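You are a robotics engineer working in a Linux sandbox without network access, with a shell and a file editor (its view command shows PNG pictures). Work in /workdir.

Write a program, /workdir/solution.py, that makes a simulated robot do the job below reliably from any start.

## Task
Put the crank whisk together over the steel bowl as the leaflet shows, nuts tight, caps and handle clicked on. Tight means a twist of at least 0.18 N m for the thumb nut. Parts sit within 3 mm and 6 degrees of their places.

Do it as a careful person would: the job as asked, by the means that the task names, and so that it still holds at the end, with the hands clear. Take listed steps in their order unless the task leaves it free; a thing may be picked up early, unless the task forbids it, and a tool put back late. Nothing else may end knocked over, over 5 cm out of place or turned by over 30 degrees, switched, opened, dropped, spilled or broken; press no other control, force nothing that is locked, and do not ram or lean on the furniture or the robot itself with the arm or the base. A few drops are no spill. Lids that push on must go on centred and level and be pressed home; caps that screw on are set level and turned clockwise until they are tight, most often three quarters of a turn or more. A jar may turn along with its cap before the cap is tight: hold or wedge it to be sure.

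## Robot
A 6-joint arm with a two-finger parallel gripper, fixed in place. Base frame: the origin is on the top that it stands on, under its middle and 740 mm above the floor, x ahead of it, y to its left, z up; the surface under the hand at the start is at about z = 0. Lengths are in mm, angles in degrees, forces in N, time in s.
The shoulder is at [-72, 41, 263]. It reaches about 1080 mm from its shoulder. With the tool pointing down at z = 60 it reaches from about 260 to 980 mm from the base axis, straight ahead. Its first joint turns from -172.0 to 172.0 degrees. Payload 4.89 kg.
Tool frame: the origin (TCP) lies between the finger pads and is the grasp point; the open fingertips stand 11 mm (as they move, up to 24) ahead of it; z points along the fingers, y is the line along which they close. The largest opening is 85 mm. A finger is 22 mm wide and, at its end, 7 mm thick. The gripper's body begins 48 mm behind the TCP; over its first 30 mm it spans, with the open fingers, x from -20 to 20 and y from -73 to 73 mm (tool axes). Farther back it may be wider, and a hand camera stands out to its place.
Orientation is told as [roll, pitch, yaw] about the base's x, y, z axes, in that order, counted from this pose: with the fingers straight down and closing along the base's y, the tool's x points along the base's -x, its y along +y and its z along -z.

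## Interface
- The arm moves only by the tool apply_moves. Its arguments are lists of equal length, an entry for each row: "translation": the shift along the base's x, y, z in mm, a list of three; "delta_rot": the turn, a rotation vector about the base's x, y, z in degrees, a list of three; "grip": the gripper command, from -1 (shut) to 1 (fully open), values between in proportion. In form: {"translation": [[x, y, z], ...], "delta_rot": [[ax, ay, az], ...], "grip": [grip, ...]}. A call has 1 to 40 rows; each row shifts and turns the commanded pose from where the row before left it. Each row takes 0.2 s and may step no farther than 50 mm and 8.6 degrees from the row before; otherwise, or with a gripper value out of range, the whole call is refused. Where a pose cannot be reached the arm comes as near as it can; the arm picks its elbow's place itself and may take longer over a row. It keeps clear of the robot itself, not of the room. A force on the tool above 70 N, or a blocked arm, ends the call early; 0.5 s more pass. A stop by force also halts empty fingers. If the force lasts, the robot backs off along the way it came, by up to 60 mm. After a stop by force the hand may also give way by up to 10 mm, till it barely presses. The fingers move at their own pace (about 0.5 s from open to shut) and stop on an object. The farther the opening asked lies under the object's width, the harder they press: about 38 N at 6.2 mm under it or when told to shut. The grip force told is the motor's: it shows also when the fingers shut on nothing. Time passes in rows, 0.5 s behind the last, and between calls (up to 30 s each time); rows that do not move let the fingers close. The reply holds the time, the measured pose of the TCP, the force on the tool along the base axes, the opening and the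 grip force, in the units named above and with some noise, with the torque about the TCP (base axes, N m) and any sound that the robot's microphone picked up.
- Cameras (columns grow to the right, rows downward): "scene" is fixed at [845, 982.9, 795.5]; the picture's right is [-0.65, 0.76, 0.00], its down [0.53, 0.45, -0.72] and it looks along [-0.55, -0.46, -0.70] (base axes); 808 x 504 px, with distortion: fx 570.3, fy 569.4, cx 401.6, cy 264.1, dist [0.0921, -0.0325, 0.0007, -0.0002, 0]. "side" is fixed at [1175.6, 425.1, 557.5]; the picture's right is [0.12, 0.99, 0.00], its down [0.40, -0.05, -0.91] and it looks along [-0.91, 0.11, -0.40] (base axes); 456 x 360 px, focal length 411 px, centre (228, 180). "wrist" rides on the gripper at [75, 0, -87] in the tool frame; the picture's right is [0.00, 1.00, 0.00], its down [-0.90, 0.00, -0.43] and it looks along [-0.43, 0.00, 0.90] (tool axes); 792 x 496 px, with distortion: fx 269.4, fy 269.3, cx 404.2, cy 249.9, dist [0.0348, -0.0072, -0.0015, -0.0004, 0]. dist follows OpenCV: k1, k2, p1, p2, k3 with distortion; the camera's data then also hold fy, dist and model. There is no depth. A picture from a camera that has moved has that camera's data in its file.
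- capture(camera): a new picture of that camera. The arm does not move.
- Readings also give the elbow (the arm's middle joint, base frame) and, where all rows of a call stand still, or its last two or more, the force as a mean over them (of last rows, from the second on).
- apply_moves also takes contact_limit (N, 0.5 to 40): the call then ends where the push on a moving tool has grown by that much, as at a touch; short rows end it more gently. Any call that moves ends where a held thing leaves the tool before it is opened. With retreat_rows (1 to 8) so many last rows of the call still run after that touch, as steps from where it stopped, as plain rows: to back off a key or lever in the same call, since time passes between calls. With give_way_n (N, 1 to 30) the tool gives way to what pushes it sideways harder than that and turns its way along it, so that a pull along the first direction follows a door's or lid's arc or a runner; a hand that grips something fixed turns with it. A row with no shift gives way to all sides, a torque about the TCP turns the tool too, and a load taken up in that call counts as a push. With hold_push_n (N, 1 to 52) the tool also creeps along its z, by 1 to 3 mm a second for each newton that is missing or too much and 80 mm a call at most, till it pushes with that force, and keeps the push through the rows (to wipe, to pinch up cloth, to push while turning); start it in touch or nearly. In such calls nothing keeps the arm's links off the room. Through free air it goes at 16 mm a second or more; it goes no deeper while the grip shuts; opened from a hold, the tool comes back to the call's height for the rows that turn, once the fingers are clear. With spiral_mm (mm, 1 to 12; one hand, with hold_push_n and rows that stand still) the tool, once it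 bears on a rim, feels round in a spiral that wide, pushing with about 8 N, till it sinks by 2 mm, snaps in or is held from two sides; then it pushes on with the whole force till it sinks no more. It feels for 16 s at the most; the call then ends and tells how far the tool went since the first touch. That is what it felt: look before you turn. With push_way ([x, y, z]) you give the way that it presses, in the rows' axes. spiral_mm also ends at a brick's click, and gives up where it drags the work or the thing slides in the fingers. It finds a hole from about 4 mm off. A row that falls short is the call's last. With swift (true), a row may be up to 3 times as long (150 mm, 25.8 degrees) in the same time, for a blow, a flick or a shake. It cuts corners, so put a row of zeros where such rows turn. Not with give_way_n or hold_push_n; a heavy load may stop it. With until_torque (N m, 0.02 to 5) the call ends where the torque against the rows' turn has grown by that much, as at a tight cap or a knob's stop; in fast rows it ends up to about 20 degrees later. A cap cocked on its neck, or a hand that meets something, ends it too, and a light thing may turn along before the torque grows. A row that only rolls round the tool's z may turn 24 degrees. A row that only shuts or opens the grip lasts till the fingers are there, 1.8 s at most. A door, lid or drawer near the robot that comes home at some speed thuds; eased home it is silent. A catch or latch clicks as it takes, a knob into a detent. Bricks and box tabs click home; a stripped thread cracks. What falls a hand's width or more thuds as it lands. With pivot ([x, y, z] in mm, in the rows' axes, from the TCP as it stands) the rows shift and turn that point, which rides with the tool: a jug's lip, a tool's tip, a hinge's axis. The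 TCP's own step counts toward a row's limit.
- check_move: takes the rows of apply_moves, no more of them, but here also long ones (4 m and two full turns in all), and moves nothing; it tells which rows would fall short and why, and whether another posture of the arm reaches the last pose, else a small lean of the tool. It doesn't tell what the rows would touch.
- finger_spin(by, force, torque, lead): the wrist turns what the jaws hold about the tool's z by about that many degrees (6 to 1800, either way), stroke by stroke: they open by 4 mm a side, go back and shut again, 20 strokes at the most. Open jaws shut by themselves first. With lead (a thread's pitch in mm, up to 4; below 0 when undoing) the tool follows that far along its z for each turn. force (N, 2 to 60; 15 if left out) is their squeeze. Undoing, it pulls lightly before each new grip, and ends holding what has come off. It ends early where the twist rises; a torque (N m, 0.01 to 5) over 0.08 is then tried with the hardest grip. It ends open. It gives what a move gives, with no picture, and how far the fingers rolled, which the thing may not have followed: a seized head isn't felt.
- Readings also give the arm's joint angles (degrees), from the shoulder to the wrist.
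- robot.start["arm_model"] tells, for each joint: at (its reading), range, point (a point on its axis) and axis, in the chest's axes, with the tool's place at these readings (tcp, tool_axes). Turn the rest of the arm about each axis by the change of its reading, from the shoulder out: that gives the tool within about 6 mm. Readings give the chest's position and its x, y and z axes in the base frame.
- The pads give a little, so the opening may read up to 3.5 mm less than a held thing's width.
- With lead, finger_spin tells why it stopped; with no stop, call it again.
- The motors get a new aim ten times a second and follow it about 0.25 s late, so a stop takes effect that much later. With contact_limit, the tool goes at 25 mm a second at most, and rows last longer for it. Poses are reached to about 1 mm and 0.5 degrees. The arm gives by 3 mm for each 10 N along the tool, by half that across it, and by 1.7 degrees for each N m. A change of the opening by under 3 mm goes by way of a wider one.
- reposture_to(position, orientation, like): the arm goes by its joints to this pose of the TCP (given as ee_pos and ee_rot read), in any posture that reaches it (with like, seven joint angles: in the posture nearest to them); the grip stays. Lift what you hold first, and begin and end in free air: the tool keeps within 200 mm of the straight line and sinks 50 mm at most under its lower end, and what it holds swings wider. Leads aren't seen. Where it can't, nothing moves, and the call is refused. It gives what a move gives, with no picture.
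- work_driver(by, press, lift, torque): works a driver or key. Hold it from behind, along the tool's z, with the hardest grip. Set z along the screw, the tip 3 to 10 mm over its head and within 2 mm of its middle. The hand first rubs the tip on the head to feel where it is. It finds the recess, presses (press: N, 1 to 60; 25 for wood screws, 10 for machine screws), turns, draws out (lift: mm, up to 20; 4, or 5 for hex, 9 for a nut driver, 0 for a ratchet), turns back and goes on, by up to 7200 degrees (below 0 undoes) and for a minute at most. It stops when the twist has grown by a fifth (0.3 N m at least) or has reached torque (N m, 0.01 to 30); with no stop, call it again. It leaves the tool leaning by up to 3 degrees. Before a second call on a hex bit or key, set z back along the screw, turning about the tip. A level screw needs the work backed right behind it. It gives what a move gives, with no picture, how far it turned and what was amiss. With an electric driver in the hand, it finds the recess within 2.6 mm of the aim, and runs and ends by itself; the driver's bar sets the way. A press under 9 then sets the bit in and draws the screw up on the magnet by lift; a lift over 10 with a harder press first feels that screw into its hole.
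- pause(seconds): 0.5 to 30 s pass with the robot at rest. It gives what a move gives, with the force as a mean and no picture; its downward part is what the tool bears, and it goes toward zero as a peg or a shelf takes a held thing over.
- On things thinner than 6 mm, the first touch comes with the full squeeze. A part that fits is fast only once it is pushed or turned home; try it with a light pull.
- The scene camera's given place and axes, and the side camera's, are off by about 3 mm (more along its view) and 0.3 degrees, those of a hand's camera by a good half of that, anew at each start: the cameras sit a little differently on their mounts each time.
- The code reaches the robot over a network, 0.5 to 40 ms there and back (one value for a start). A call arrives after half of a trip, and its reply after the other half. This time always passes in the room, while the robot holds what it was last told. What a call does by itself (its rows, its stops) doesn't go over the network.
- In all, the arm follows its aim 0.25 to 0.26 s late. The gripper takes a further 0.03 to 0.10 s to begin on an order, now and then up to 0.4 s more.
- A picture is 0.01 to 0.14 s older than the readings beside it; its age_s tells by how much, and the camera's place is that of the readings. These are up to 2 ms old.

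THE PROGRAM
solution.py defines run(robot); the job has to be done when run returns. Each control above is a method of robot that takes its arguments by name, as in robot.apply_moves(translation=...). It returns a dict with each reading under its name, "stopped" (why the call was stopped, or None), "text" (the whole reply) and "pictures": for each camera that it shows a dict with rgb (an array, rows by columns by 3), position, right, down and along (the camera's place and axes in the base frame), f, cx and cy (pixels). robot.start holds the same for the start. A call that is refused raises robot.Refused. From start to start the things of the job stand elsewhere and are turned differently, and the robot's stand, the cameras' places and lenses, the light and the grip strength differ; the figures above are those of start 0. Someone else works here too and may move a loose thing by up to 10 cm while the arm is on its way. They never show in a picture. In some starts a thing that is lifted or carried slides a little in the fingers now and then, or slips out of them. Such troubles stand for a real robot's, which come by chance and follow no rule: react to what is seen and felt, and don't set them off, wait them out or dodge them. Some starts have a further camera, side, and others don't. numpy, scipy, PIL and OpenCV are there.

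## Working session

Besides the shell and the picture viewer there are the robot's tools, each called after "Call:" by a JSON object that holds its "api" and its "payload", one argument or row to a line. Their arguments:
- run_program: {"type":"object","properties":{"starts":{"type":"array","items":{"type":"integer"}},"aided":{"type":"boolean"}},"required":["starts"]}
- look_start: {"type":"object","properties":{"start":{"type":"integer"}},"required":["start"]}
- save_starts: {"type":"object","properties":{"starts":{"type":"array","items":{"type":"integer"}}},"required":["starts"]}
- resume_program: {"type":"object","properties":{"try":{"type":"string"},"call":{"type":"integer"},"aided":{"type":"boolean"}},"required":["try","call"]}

Start 0 reads:
time_s: 0.0
ee_pos: [110.3, 617.8, 269.7]
ee_rot: [0.0, 0.0, 0.0]
force: [0.7, -0.2, 0.3]
ft_torque: [0.0, 0.0, -0.01]
grip_width: 85.2
gripper_force: 0.0
joint angles: [72.9, 19.7, 0.0, 93.0, 112.7, 90.0, 72.9]
elbow: [96.1, 140.4, 662.1]
chest position: [0.0, 0.1, 262.9]
chest axes: [[1.0, 0.0, 0.0], [0.0, 1.0, 0.0], [0.0, 0.0, 1.0]]
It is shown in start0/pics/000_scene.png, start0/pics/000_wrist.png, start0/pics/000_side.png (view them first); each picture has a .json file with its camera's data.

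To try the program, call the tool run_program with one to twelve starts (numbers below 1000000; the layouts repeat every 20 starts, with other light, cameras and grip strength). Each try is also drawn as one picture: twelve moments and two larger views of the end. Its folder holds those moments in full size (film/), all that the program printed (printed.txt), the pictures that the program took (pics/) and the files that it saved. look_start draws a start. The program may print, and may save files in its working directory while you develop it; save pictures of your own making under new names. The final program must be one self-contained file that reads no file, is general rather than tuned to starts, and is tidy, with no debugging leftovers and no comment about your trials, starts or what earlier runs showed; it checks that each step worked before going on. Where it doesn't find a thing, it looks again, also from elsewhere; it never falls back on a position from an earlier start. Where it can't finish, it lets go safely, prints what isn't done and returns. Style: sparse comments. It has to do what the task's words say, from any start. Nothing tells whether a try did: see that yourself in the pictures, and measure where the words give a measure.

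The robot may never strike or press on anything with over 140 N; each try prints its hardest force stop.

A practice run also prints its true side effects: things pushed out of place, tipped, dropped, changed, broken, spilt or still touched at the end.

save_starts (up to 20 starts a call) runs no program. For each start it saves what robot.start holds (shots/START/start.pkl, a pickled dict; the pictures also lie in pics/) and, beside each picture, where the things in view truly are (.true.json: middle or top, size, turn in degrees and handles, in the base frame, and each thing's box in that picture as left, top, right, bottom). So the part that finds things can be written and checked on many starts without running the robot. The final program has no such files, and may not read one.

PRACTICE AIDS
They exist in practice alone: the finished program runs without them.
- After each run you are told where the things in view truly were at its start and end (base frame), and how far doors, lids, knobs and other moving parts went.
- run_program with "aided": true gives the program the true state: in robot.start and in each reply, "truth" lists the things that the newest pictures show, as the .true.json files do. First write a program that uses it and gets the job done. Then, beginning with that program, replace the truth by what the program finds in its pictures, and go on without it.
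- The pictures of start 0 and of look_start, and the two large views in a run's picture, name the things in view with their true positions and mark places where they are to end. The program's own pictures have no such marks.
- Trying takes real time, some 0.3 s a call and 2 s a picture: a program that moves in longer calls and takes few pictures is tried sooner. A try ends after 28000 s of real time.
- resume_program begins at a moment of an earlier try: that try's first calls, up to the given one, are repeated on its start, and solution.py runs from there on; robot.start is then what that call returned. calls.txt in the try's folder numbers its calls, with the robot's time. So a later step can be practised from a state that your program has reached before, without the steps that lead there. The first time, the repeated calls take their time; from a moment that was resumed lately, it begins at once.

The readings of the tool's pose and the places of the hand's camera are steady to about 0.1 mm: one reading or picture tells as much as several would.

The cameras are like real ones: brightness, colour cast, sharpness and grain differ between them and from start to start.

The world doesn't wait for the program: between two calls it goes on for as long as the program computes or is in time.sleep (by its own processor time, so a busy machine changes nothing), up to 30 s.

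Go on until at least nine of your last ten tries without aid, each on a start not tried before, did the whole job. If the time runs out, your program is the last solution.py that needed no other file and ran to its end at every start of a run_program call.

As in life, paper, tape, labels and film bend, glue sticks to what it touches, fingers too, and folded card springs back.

```bash
cd /workdir; ls -laR . | head -50; for f in start0/pics/*.json; do echo $f; cat $f; echo; done; nproc; free -g; python3 -c "import cv2, scipy, numpy; print(cv2.__version__, scipy.__version__, numpy.__version__)"; pip list 2>/dev/null
```

```text
.:
total 16
drwxr-xr-x  4 agent agent 4096 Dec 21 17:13 .
drwxr-xr-x 22 root  root  4096 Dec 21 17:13 ..
drwxr-xr-x  2 agent agent 4096 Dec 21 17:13 pics
drwxr-xr-x  3 agent agent 4096 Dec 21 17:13 start0

./pics:
total 8
drwxr-xr-x 2 agent agent 4096 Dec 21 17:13 .
drwxr-xr-x 4 agent agent 4096 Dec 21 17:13 ..

./start0:
total 12
drwxr-xr-x 3 agent agent 4096 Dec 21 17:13 .
drwxr-xr-x 4 agent agent 4096 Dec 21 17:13 ..
drwxr-xr-x 2 agent agent 4096 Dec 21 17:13 pics

./start0/pics:
total 1284
drwxr-xr-x 2 agent agent   4096 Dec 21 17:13 .
drwxr-xr-x 3 agent agent   4096 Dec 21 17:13 ..
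-rw-r--r-- 1 agent agent    273 Jan  1  1970 000_scene.json
-rw-r--r-- 1 agent agent 509699 Jan  1  1970 000_scene.png
-rw-r--r-- 1 agent agent    195 Jan  1  1970 000_side.json
-rw-r--r-- 1 agent agent 267539 Jan  1  1970 000_side.png
-rw-r--r-- 1 agent agent    272 Jan  1  1970 000_wrist.json
-rw-r--r-- 1 agent agent 511860 Jan  1  1970 000_wrist.png
start0/pics/000_scene.json
{"position": [845.0, 982.9, 795.5], "right": [-0.6469, 0.7626, 0.0], "down": [0.532, 0.4512, -0.7165], "along": [-0.5464, -0.4635, -0.6975], "f": 570.3, "cx": 401.6, "cy": 264.1, "fy": 569.4, "dist": [0.0921, -0.0325, 0.0007, -0.0002, 0], "model": "radial", "age_s": 0.124}
start0/pics/000_side.json
{"position": [1175.6, 425.1, 557.5], "right": [0.1244, 0.9922, 0.0], "down": [0.4005, -0.0502, -0.9149], "along": [-0.9078, 0.1138, -0.4037], "f": 410.8, "cx": 228.0, "cy": 180.0, "age_s": 0.131}
start0/pics/000_wrist.json
{"position": [33.9, 617.5, 356.5], "right": [-0.0003, 1.0, 0.0012], "down": [0.9029, -0.0003, 0.4299], "along": [0.4299, 0.0012, -0.9029], "f": 269.4, "cx": 404.2, "cy": 249.9, "fy": 269.3, "dist": [0.0348, -0.0072, -0.0015, -0.0004, 0], "model": "radial", "age_s": 0.123}
2
               total        used        free      shared  buff/cache   available
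Mem:               3           0           3           0           0           3
Swap:              0           0           0
4.12.0 1.16.1 2.3.5
```

View /workdir/start0/pics/000_scene.png

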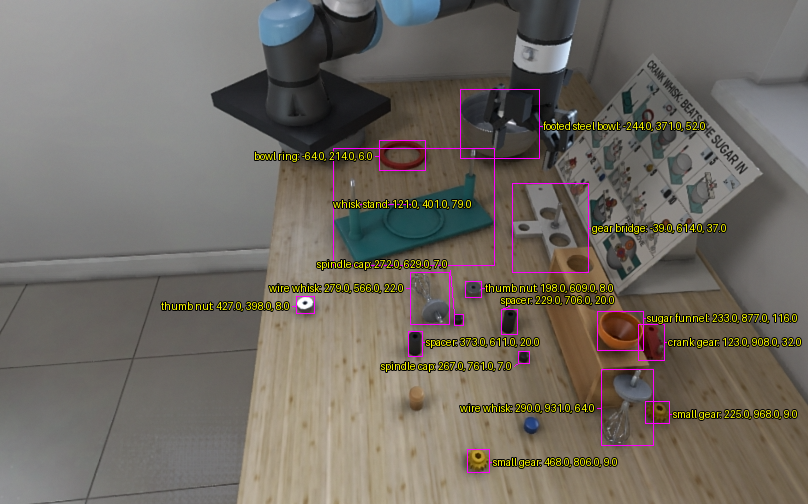

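View /workdir/start0/pics/000_wrist.png

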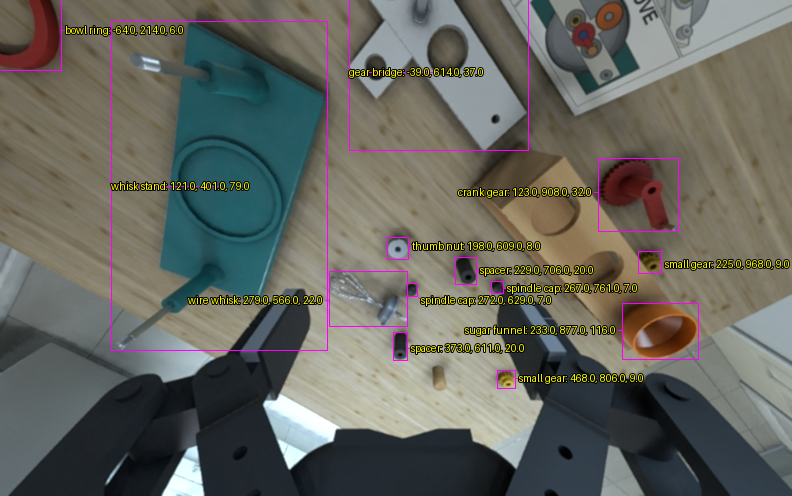

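View /workdir/start0/pics/000_side.png

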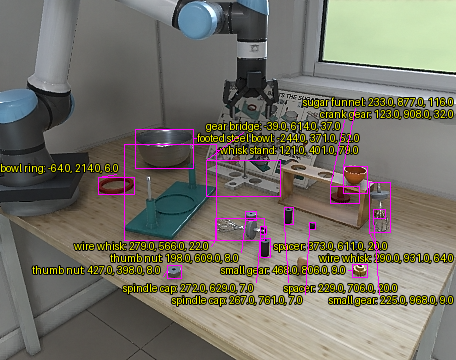

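Call:
{"api": "save_starts", "payload": {
  "starts": [0,1,2,3,4,5,6,7,8,9,10,11,12,13,14,15,16,17,18,19]
}}

```text
shots/0: start.pkl, pics/000_scene.true.json, pics/000_wrist.true.json, pics/000_side.true.json
shots/1: start.pkl, pics/000_scene.true.json, pics/000_wrist.true.json, pics/000_side.true.json
shots/2: start.pkl, pics/000_scene.true.json, pics/000_wrist.true.json, pics/000_side.true.json
shots/3: start.pkl, pics/000_scene.true.json, pics/000_wrist.true.json, pics/000_side.true.json
shots/4: start.pkl, pics/000_scene.true.json, pics/000_wrist.true.json, pics/000_side.true.json
shots/5: start.pkl, pics/000_scene.true.json, pics/000_wrist.true.json, pics/000_side.true.json
shots/6: start.pkl, pics/000_scene.true.json, pics/000_wrist.true.json, pics/000_side.true.json
shots/7: start.pkl, pics/000_scene.true.json, pics/000_wrist.true.json, pics/000_side.true.json
shots/8: start.pkl, pics/000_scene.true.json, pics/000_wrist.true.json, pics/000_side.true.json
shots/9: start.pkl, pics/000_scene.true.json, pics/000_wrist.true.json, pics/000_side.true.json
shots/10: start.pkl, pics/000_scene.true.json, pics/000_wrist.true.json, pics/000_side.true.json
shots/11: start.pkl, pics/000_scene.true.json, pics/000_wrist.true.json, pics/000_side.true.json
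shots/12: start.pkl, pics/000_scene.true.json, pics/000_wrist.true.json, pics/000_side.true.json
shots/13: start.pkl, pics/000_scene.true.json, pics/000_wrist.true.json, pics/000_side.true.json
shots/14: start.pkl, pics/000_scene.true.json, pics/000_wrist.true.json, pics/000_side.true.json
shots/15: start.pkl, pics/000_scene.true.json, pics/000_wrist.true.json, pics/000_side.true.json
shots/16: start.pkl, pics/000_scene.true.json, pics/000_wrist.true.json, pics/000_side.true.json
shots/17: start.pkl, pics/000_scene.true.json, pics/000_wrist.true.json, pics/000_side.true.json
shots/18: start.pkl, pics/000_scene.true.json, pics/000_wrist.true.json, pics/000_side.true.json
shots/19: start.pkl, pics/000_scene.true.json, pics/000_wrist.true.json, pics/000_side.true.json
```

```bash
cd /workdir; ls -R shots/0; cat shots/0/pics/000_scene.true.json; echo; python3 -c "
import pickle
d=pickle.load(open('shots/0/start.pkl','rb'))
for k,v in d.items():
    if k=='pictures':
        for c,p in v.items(): print(c,{a:(b if a!='rgb' else b.shape) for a,b in p.items()})
    else: print(k,repr(v))
"
```

```text
shots/0:
pics
start.pkl

shots/0/pics:
000_scene.json
000_scene.png
000_scene.true.json
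000_side.json
000_side.png
000_side.true.json
000_wrist.json
000_wrist.png
000_wrist.true.json
{"time_s": 0.0, "things": [{"name": "whisk stand", "centre": [121.0, 401.0, 79.0], "size": [310.0, 140.0, 158.0], "yaw": 154.0, "tilt": 0, "foot_top_z": [0.0, 158.0], "box": [333, 148, 494, 265]}, {"name": "bowl ring", "centre": [-64.0, 214.0, 6.0], "size": [112.0, 112.0, 11.0], "yaw": 73.0, "tilt": 0, "foot_top_z": [0.0, 11.0], "box": [379, 140, 425, 170]}, {"name": "footed steel bowl", "centre": [-244.0, 371.0, 52.0], "size": [199.0, 199.0, 103.0], "yaw": 45.0, "tilt": 0, "foot_top_z": [0.0, 103.0], "box": [460, 89, 539, 158]}, {"name": "gear bridge", "centre": [-39.0, 614.0, 37.0], "size": [294.0, 113.0, 73.0], "yaw": -137.0, "tilt": 0, "foot_top_z": [0.0, 73.0], "box": [512, 183, 588, 272]}, {"name": "spacer", "centre": [373.0, 611.0, 20.0], "size": [22.0, 22.0, 40.0], "yaw": -81.0, "tilt": 0, "foot_top_z": [0.0, 40.0], "box": [408, 331, 422, 356]}, {"name": "wire whisk", "centre": [290.0, 931.0, 64.0], "size": [50.0, 50.0, 131.0], "yaw": 105.0, "tilt": 17, "foot_top_z": [-7.0, 134.0], "box": [601, 369, 653, 445]}, {"name": "small gear", "centre": [468.0, 806.0, 9.0], "size": [27.0, 27.0, 18.0], "yaw": -117.0, "tilt": 0, "foot_top_z": [0.0, 18.0], "box": [467, 449, 489, 472]}, {"name": "spacer", "centre": [229.0, 706.0, 20.0], "size": [22.0, 22.0, 40.0], "yaw": -165.0, "tilt": 0, "foot_top_z": [0.0, 40.0], "box": [501, 309, 517, 334]}, {"name": "wire whisk", "centre": [279.0, 566.0, 22.0], "size": [50.0, 50.0, 131.0], "yaw": -30.0, "tilt": 85, "foot_top_z": [-17.0, 60.0], "box": [410, 272, 449, 324]}, {"name": "small gear", "centre": [225.0, 968.0, 9.0], "size": [27.0, 27.0, 18.0], "yaw": 141.0, "tilt": 0, "foot_top_z": [0.0, 18.0], "box": [645, 401, 669, 423]}, {"name": "crank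 gear", "centre": [123.0, 908.0, 32.0], "size": [84.0, 55.0, 63.0], "yaw": 35.0, "tilt": 0, "foot_top_z": [0.0, 63.0], "box": [638, 324, 664, 360]}, {"name": "sugar funnel", "centre": [233.0, 877.0, 116.0], "size": [58.0, 58.0, 63.0], "yaw": 45.0, "tilt": 0, "foot_top_z": [84.0, 147.0], "box": [597, 311, 643, 350]}, {"name": "thumb nut", "centre": [427.0, 398.0, 8.0], "size": [30.0, 30.0, 16.0], "yaw": 140.0, "tilt": 0, "foot_top_z": [0.0, 16.0], "box": [296, 296, 314, 313]}, {"name": "spindle cap", "centre": [267.0, 761.0, 7.0], "size": [16.0, 16.0, 14.0], "yaw": -104.0, "tilt": 0, "foot_top_z": [0.0, 14.0], "box": [518, 351, 529, 363]}, {"name": "thumb nut", "centre": [198.0, 609.0, 8.0], "size": [30.0, 30.0, 16.0], "yaw": 144.0, "tilt": 0, "foot_top_z": [0.0, 16.0], "box": [465, 281, 481, 297]}, {"name": "spindle cap", "centre": [272.0, 629.0, 7.0], "size": [16.0, 16.0, 14.0], "yaw": 9.0, "tilt": 0, "foot_top_z": [0.0, 14.0], "box": [454, 314, 463, 325]}]}
stopped None
text 'time_s: 0.0\nee_pos: [110.3, 617.8, 269.7]\nee_rot: [0.0, 0.0, 0.0]\nforce: [0.7, -0.2, 0.3]\nft_torque: [0.0, 0.0, -0.01]\ngrip_width: 85.2\ngripper_force: 0.0\njoint angles: [72.9, 19.7, 0.0, 93.0, 112.7, 90.0, 72.9]\nelbow: [96.1, 140.4, 662.1]\nchest position: [0.0, 0.1, 262.9]\nchest axes: [[1.0, 0.0, 0.0], [0.0, 1.0, 0.0], [0.0, 0.0, 1.0]]'
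time_s 0.0
ee_pos [110.3, 617.8, 269.7]
ee_rot [0.0, 0.0, 0.0]
force [0.7, -0.2, 0.3]
ft_torque [0.0, 0.0, -0.01]
grip_width 85.2
gripper_force 0.0
joint angles [72.9, 19.7, 0.0, 93.0, 112.7, 90.0, 72.9]
elbow [96.1, 140.4, 662.1]
chest position [0.0, 0.1, 262.9]
chest axes [[1.0, 0.0, 0.0], [0.0, 1.0, 0.0], [0.0, 0.0, 1.0]]
scene {'position': array([845. , 982.9, 795.5]), 'right': array([-0.6469,  0.7626,  0.    ]), 'down': array([ 0.532 ,  0.4512, -0.7165]), 'along': array([-0.5464, -0.4635, -0.6975]), 'f': 570.3, 'cx': 401.6, 'cy': 264.1, 'fy': 569.4, 'dist': array([ 0.0921, -0.0325,  0.0007, -0.0002,  0.    ]), 'model': 'radial', 'age_s': 0.124, 'rgb': (504, 808, 3)}
wrist {'position': array([ 33.9, 617.5, 356.5]), 'right': array([-3.0e-04,  1.0e+00,  1.2e-03]), 'down': array([ 9.029e-01, -3.000e-04,  4.299e-01]), 'along': array([ 0.4299,  0.0012, -0.9029]), 'f': 269.4, 'cx': 404.2, 'cy': 249.9, 'fy': 269.3, 'dist': array([ 0.0348, -0.0072, -0.0015, -0.0004,  0.    ]), 'model': 'radial', 'age_s': 0.123, 'rgb': (496, 792, 3)}
side {'position': array([1175.6,  425.1,  557.5]), 'right': array([0.1244, 0.9922, 0.    ]), 'down': array([ 0.4005, -0.0502, -0.9149]), 'along': array([-0.9078,  0.1138, -0.4037]), 'f': 410.8, 'cx': 228.0, 'cy': 180.0, 'age_s': 0.131, 'rgb': (360, 456, 3)}
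arm_model {'at': [72.86, 19.74, 0.0, 92.96, 112.69, 90.0, 72.86], 'range': [[-170.0, 170.0], [-95.0, 112.0], [0.0, 0.0], [2.0, 164.0], [-66.0, 273.0], [-170.0, 170.0], [-175.0, 175.0]], 'point': [[60.0, 0.0, 0.0], [-71.9, 40.7, 0.0], [-71.9, 40.7, 0.0], [95.6, 139.2, 400.1], [202.2, 484.8, 248.8], [80.9, 522.2, 248.8], [110.3, 617.8, 148.8]], 'axis': [[0.0, 0.0, 1.0], [-0.9556, 0.2948, 0.0], [0.0, 0.0, 0.0], [-0.9556, 0.2948, 0.0], [0.9556, -0.2948, 0.0], [-0.2948, -0.9556, 0.0], [0.0, 0.0, -1.0]], 'slides': [False, False, False, False, False, False, False], 'tcp': [110.3, 617.8, 6.8], 'tool_axes': [[-1.0, 0.0, 0.0], [0.0, 1.0, 0.0], [0.0, 0.0, -1.0]]}
```

```bash
cd /workdir; mkdir -p v; python3 -c "
import cv2, numpy as np
for k in range(0,20,4):
    ims=[cv2.imread(f'shots/{i}/pics/000_scene.png') for i in range(k,k+4)]
    print([i.shape for i in ims])
    ims=[cv2.resize(i,(808,504)) for i in ims]
    cv2.imwrite(f'v/sc{k}.png',np.vstack([np.hstack(ims[:2]),np.hstack(ims[2:])]))
"
python3 -c "
import pickle,json
for i in range(20):
    d=pickle.load(open(f'shots/{i}/start.pkl','rb'))
    print(i,d['ee_pos'],d['ee_rot'],d['chest position'],d['joint angles'])
    for c,p in d['pictures'].items(): print('   ',c,p['position'],p['along'],p['f'],p['rgb'].shape,p.get('dist'))
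"
```

```text
[(504, 808, 3), (504, 808, 3), (504, 808, 3), (504, 808, 3)]
[(504, 808, 3), (504, 808, 3), (504, 808, 3), (504, 808, 3)]
[(504, 808, 3), (504, 808, 3), (504, 808, 3), (504, 808, 3)]
[(504, 808, 3), (504, 808, 3), (504, 808, 3), (504, 808, 3)]
[(504, 808, 3), (504, 808, 3), (504, 808, 3), (504, 808, 3)]
0 [110.3, 617.8, 269.7] [0.0, 0.0, 0.0] [0.0, 0.1, 262.9] [72.9, 19.7, 0.0, 93.0, 112.7, 90.0, 72.9]
    scene [845.  982.9 795.5] [-0.5464 -0.4635 -0.6975] 570.3 (504, 808, 3) [ 0.0921 -0.0325  0.0007 -0.0002  0.    ]
    wrist [ 33.9 617.5 356.5] [ 0.4299  0.0012 -0.9029] 269.4 (496, 792, 3) [ 0.0348 -0.0072 -0.0015 -0.0004  0.    ]
    side [1175.6  425.1  557.5] [-0.9078  0.1138 -0.4037] 410.8 (360, 456, 3) None
1 [439.5, -93.5, 325.7] [0.0, 0.0, -0.1] [-0.0, 0.1, 262.9] [-33.9, -15.1, 0.0, 120.7, 105.6, 90.0, -33.8]
    scene [1138.3  -23.2  852. ] [-0.6122  0.2731 -0.742 ] 615.6 (504, 808, 3) [ 0.0921 -0.0325  0.0007 -0.0002  0.    ]
    wrist [363.4 -93.2 412.8] [ 0.4311 -0.0016 -0.9022] 269.4 (496, 792, 3) [ 0.0348 -0.0072 -0.0015 -0.0004  0.    ]
    side [1532.9 -471.2  479.9] [-0.7685  0.5848 -0.2596] 494.5 (360, 456, 3) None
2 [412.9, -213.8, 302.1] [0.0, 0.0, 0.0] [-0.1, 0.0, 262.8] [-50.2, -10.5, 0.0, 120.9, 110.4, 90.0, -50.2]
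    scene [ 625.  -921.6  824.2] [-0.0756  0.6752 -0.7337] 567.3 (504, 808, 3) [ 0.0921 -0.0325  0.0007 -0.0002  0.    ]
    wrist [ 338.8 -213.4  389. ] [ 0.4301  0.0021 -0.9028] 269.4 (496, 792, 3) [ 0.0348 -0.0072 -0.0015 -0.0004  0.    ]
    side [ 1109.6 -1338.1   388.6] [-0.4185  0.8866 -0.1968] 494.5 (360, 456, 3) None
3 [433.8, 96.5, 275.1] [0.0, 0.0, 0.0] [0.0, 0.1, 263.0] [-5.8, -13.0, 0.0, 127.1, 114.1, 90.0, -5.8]
    scene [ 631.9 -968.6  772.4] [-0.1125  0.7432 -0.6596] 659.5 (504, 808, 3) [ 0.0921 -0.0325  0.0007 -0.0002  0.    ]
    wrist [358.1  96.4 361.9] [ 4.305e-01 -1.000e-04 -9.026e-01] 269.4 (496, 792, 3) [ 0.0348 -0.0072 -0.0015 -0.0004  0.    ]
    side [  831.5 -1838.7   518.3] [-0.1667  0.962  -0.2165] 494.5 (360, 456, 3) None
4 [395.3, -207.4, 363.4] [0.0, 0.0, 0.0] [-0.1, -0.0, 262.9] [-51.6, -15.8, 0.0, 115.6, 99.8, 90.0, -51.6]
    scene [ 657.7 -810.6  953.9] [-0.1511  0.5771 -0.8026] 594.7 (504, 808, 3) [ 0.0921 -0.0325  0.0007 -0.0002  0.    ]
    wrist [ 320.8 -208.3  450.2] [ 4.298e-01 -2.000e-04 -9.030e-01] 269.4 (496, 792, 3) [ 0.0348 -0.0072 -0.0015 -0.0004  0.    ]
    side [  452.  -1144.6   418.4] [ 0.1071  0.9451 -0.3087] 403.2 (360, 456, 3) None
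5 [430.0, -427.1, 293.2] [0.0, 0.0, 0.0] [0.1, 1.1, 263.0] [-62.8, 11.5, 0.0, 100.0, 111.6, 90.0, -62.9]
    scene [ 812.8 -994.2 1199.9] [-0.1934  0.5584 -0.8067] 669.8 (504, 808, 3) [ 0.0921 -0.0325  0.0007 -0.0002  0.    ]
    wrist [ 354.  -427.1  380.2] [ 4.307e-01 -9.000e-04 -9.025e-01] 269.4 (496, 792, 3) [ 0.0348 -0.0072 -0.0015 -0.0004  0.    ]
    side [ 955.8 -979.8  486.6] [-0.4045  0.7939 -0.4539] 401.1 (360, 456, 3) None
6 [153.6, -533.1, 348.7] [0.0, 0.0, 0.0] [0.1, 1.0, 262.9] [-94.3, 6.1, 0.0, 97.9, 104.0, 90.0, -94.4]
    scene [ 784.5 -799.8  955.1] [-0.2822  0.4339 -0.8556] 492.7 (504, 808, 3) [ 0.0921 -0.0325  0.0007 -0.0002  0.    ]
    wrist [  77.9 -532.4  435.6] [ 0.4291  0.0016 -0.9033] 269.4 (496, 792, 3) [ 0.0348 -0.0072 -0.0015 -0.0004  0.    ]
    side [  918.3 -1423.9   681. ] [-0.32    0.8357 -0.4463] 494.5 (360, 456, 3) None
7 [616.7, -132.0, 267.7] [0.0, 0.0, 0.0] [0.2, 1.0, 262.9] [-26.9, 13.8, 0.0, 101.3, 115.0, 90.0, -27.0]
    scene [ 739.7 -989.7  788.5] [-0.0851  0.6955 -0.7135] 558.6 (504, 808, 3) [ 0.0921 -0.0325  0.0007 -0.0002  0.    ]
    wrist [ 541.7 -133.   354.6] [ 4.304e-01  4.000e-04 -9.026e-01] 269.4 (496, 792, 3) [ 0.0348 -0.0072 -0.0015 -0.0004  0.    ]
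    side [  851.1 -1492.1   449. ] [-0.14    0.9563 -0.2566] 494.5 (360, 456, 3) None
8 [542.3, 319.2, 344.0] [0.0, 0.0, -0.1] [-1.4, 0.1, 263.2] [20.1, 11.3, 0.0, 92.6, 103.8, 90.0, 20.1]
    scene [1011.6  -54.7  943.6] [-0.4536  0.2517 -0.8549] 488.7 (504, 808, 3) [ 0.0921 -0.0325  0.0007 -0.0002  0.    ]
    wrist [467.8 318.7 431.1] [ 0.4301 -0.0012 -0.9028] 269.4 (496, 792, 3) [ 0.0348 -0.0072 -0.0015 -0.0004  0.    ]
    side [1554.9 -371.6  582. ] [-0.7943  0.4674 -0.388 ] 494.5 (360, 456, 3) None
9 [595.0, -164.9, 271.1] [0.0, 0.0, 0.0] [-1.6, 0.2, 262.9] [-31.0, 12.2, 0.0, 102.8, 114.9, 90.0, -30.9]
    scene [1276.3 -160.4  816.3] [-0.6432  0.2737 -0.7151] 554.5 (504, 808, 3) [ 0.0921 -0.0325  0.0007 -0.0002  0.    ]
    wrist [ 519.7 -165.1  357.4] [ 4.299e-01  8.000e-04 -9.029e-01] 269.4 (496, 792, 3) [ 0.0348 -0.0072 -0.0015 -0.0004  0.    ]
    side [1693.3 -548.6  416.1] [-0.8255  0.5212 -0.2166] 494.5 (360, 456, 3) None
10 [395.7, -335.4, 278.8] [0.0, 0.0, 0.0] [0.1, 0.0, 263.1] [-61.3, 0.1, 0.0, 115.2, 115.3, 90.0, -61.3]
    scene [1203.5 -388.4  699.4] [-0.6632  0.4479 -0.5996] 615.6 (504, 808, 3) [ 0.0921 -0.0325  0.0007 -0.0002  0.    ]
    wrist [ 321.5 -334.5  365.8] [ 4.302e-01 -2.000e-04 -9.028e-01] 269.4 (496, 792, 3) [ 0.0348 -0.0072 -0.0015 -0.0004  0.    ]
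    side [2053.6 -425.4  705.2] [-0.8867  0.3098 -0.3433] 494.5 (360, 456, 3) None
11 [374.2, -365.0, 356.2] [0.0, 0.0, 0.1] [-0.1, 0.0, 263.0] [-65.5, -2.6, 0.0, 105.8, 103.2, 90.0, -65.5]
    scene [ -148.7 -1484.3   839.2] [ 0.3033  0.7609 -0.5736] 690.5 (504, 808, 3) [ 0.0921 -0.0325  0.0007 -0.0002  0.    ]
    wrist [ 299.1 -366.1  442.9] [ 4.300e-01  3.000e-04 -9.028e-01] 269.4 (496, 792, 3) [ 0.0348 -0.0072 -0.0015 -0.0004  0.    ]
    side [ -601.  -1841.1   607.9] [ 0.5088  0.8137 -0.2811] 494.5 (360, 456, 3) None
12 [431.5, -97.4, 313.1] [0.0, 0.0, -0.1] [0.0, -0.1, 262.9] [-35.1, -15.6, 0.0, 123.0, 107.4, 90.0, -35.1]
    scene [1415.  -430.8  928.8] [-0.6394  0.4607 -0.6156] 690.5 (504, 808, 3) [ 0.0921 -0.0325  0.0007 -0.0002  0.    ]
    wrist [355.5 -96.7 399.8] [ 0.4286 -0.002  -0.9035] 269.4 (496, 792, 3) [ 0.0348 -0.0072 -0.0015 -0.0004  0.    ]
    side [1398.4 -121.9  376.2] [-0.8844  0.3683 -0.2869] 421.8 (360, 456, 3) None
13 [73.5, 459.1, 336.3] [0.0, 0.0, 0.0] [-0.1, -0.0, 263.0] [71.4, -5.0, 0.0, 111.0, 106.0, 90.0, 71.4]
    scene [-118.5  960.   918.4] [ 0.3389 -0.4249 -0.8394] 507.6 (504, 808, 3) [ 0.0921 -0.0325  0.0007 -0.0002  0.    ]
    wrist [ -2.3 458.5 423. ] [ 0.4301 -0.0011 -0.9028] 269.4 (496, 792, 3) [ 0.0348 -0.0072 -0.0015 -0.0004  0.    ]
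    side [ 744.2 -318.8  539.9] [-0.5224  0.7038 -0.4814] 404.2 (360, 456, 3) None
14 [312.1, 414.5, 314.3] [0.0, 0.0, 0.0] [0.2, 0.2, 263.1] [42.7, -0.4, 0.0, 110.0, 109.6, 90.0, 42.7]
    scene [1309.4 -138.   703.9] [-0.7343  0.2807 -0.6181] 579.3 (504, 808, 3) [ 0.0921 -0.0325  0.0007 -0.0002  0.    ]
    wrist [236.2 413.6 401.4] [ 4.309e-01 -3.000e-04 -9.024e-01] 269.4 (496, 792, 3) [ 0.0348 -0.0072 -0.0015 -0.0004  0.    ]
    side [1861.3 -705.   891.3] [-0.7458  0.4931 -0.4479] 494.5 (360, 456, 3) None
15 [3.9, -557.3, 329.6] [0.0, 0.0, 0.0] [-0.1, -0.0, 263.2] [-109.6, 9.2, 0.0, 97.2, 106.4, 90.0, -109.6]
    scene [   11.7 -1047.4   938.7] [ 0.1456  0.5331 -0.8334] 506.2 (504, 808, 3) [ 0.0921 -0.0325  0.0007 -0.0002  0.    ]
    wrist [ -71.6 -558.   416.4] [ 0.4302  0.001  -0.9027] 269.4 (496, 792, 3) [ 0.0348 -0.0072 -0.0015 -0.0004  0.    ]
    side [ -399.4 -1157.4   497.2] [ 0.6224  0.6624 -0.4169] 411.8 (360, 456, 3) None
16 [182.4, 553.2, 366.8] [0.0, 0.0, 0.0] [0.2, -0.1, 263.0] [63.8, 8.9, 0.0, 92.0, 100.9, 90.0, 63.8]
    scene [ 811.5 1038.3 1179.3] [-0.4584 -0.4117 -0.7876] 690.5 (504, 808, 3) [ 0.0921 -0.0325  0.0007 -0.0002  0.    ]
    wrist [107.9 553.9 453.4] [ 4.300e-01 -1.000e-04 -9.028e-01] 269.4 (496, 792, 3) [ 0.0348 -0.0072 -0.0015 -0.0004  0.    ]
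    side [918.6 940.8 435.5] [-0.7986 -0.4873 -0.3532] 328.0 (360, 456, 3) None
17 [486.0, -17.0, 369.0] [0.0, 0.0, 0.0] [-1.5, 0.2, 263.1] [-20.6, -10.8, 0.0, 111.0, 100.2, 90.0, -20.6]
    scene [1108.  -505.7  689.7] [-0.4781  0.6589 -0.5808] 636.4 (504, 808, 3) [ 0.0921 -0.0325  0.0007 -0.0002  0.    ]
    wrist [411.2 -18.1 456.4] [ 4.294e-01  2.000e-04 -9.031e-01] 269.4 (496, 792, 3) [ 0.0348 -0.0072 -0.0015 -0.0004  0.    ]
    side [2037.7 -421.8  806.9] [-0.8575  0.328  -0.3964] 494.5 (360, 456, 3) None
18 [532.7, -173.9, 313.8] [0.0, 0.0, 0.0] [-1.5, 0.0, 263.1] [-35.6, 2.4, 0.0, 107.2, 109.6, 90.0, -35.5]
    scene [1246.9 -544.1  969. ] [-0.5179  0.5531 -0.6526] 690.5 (504, 808, 3) [ 0.0921 -0.0325  0.0007 -0.0002  0.    ]
    wrist [ 458.4 -174.3  401. ] [ 4.294e-01 -9.000e-04 -9.031e-01] 269.4 (496, 792, 3) [ 0.0348 -0.0072 -0.0015 -0.0004  0.    ]
    side [1335.7 -141.   488.1] [-0.8264  0.3544 -0.4376] 365.4 (360, 456, 3) None
19 [283.6, 404.3, 272.8] [0.0, 0.0, -0.1] [-0.0, 0.1, 263.0] [44.2, -1.3, 0.0, 117.5, 116.2, 90.0, 44.3]
    scene [1216.6 -162.9  730.4] [-0.6329  0.3596 -0.6856] 536.4 (504, 808, 3) [ 0.0921 -0.0325  0.0007 -0.0002  0.    ]
    wrist [209.  403.7 359.8] [ 0.429  -0.0014 -0.9033] 269.4 (496, 792, 3) [ 0.0348 -0.0072 -0.0015 -0.0004  0.    ]
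    side [ 2277.6 -1006.9   718. ] [-0.7784  0.5671 -0.2693] 494.5 (360, 456, 3) None
```

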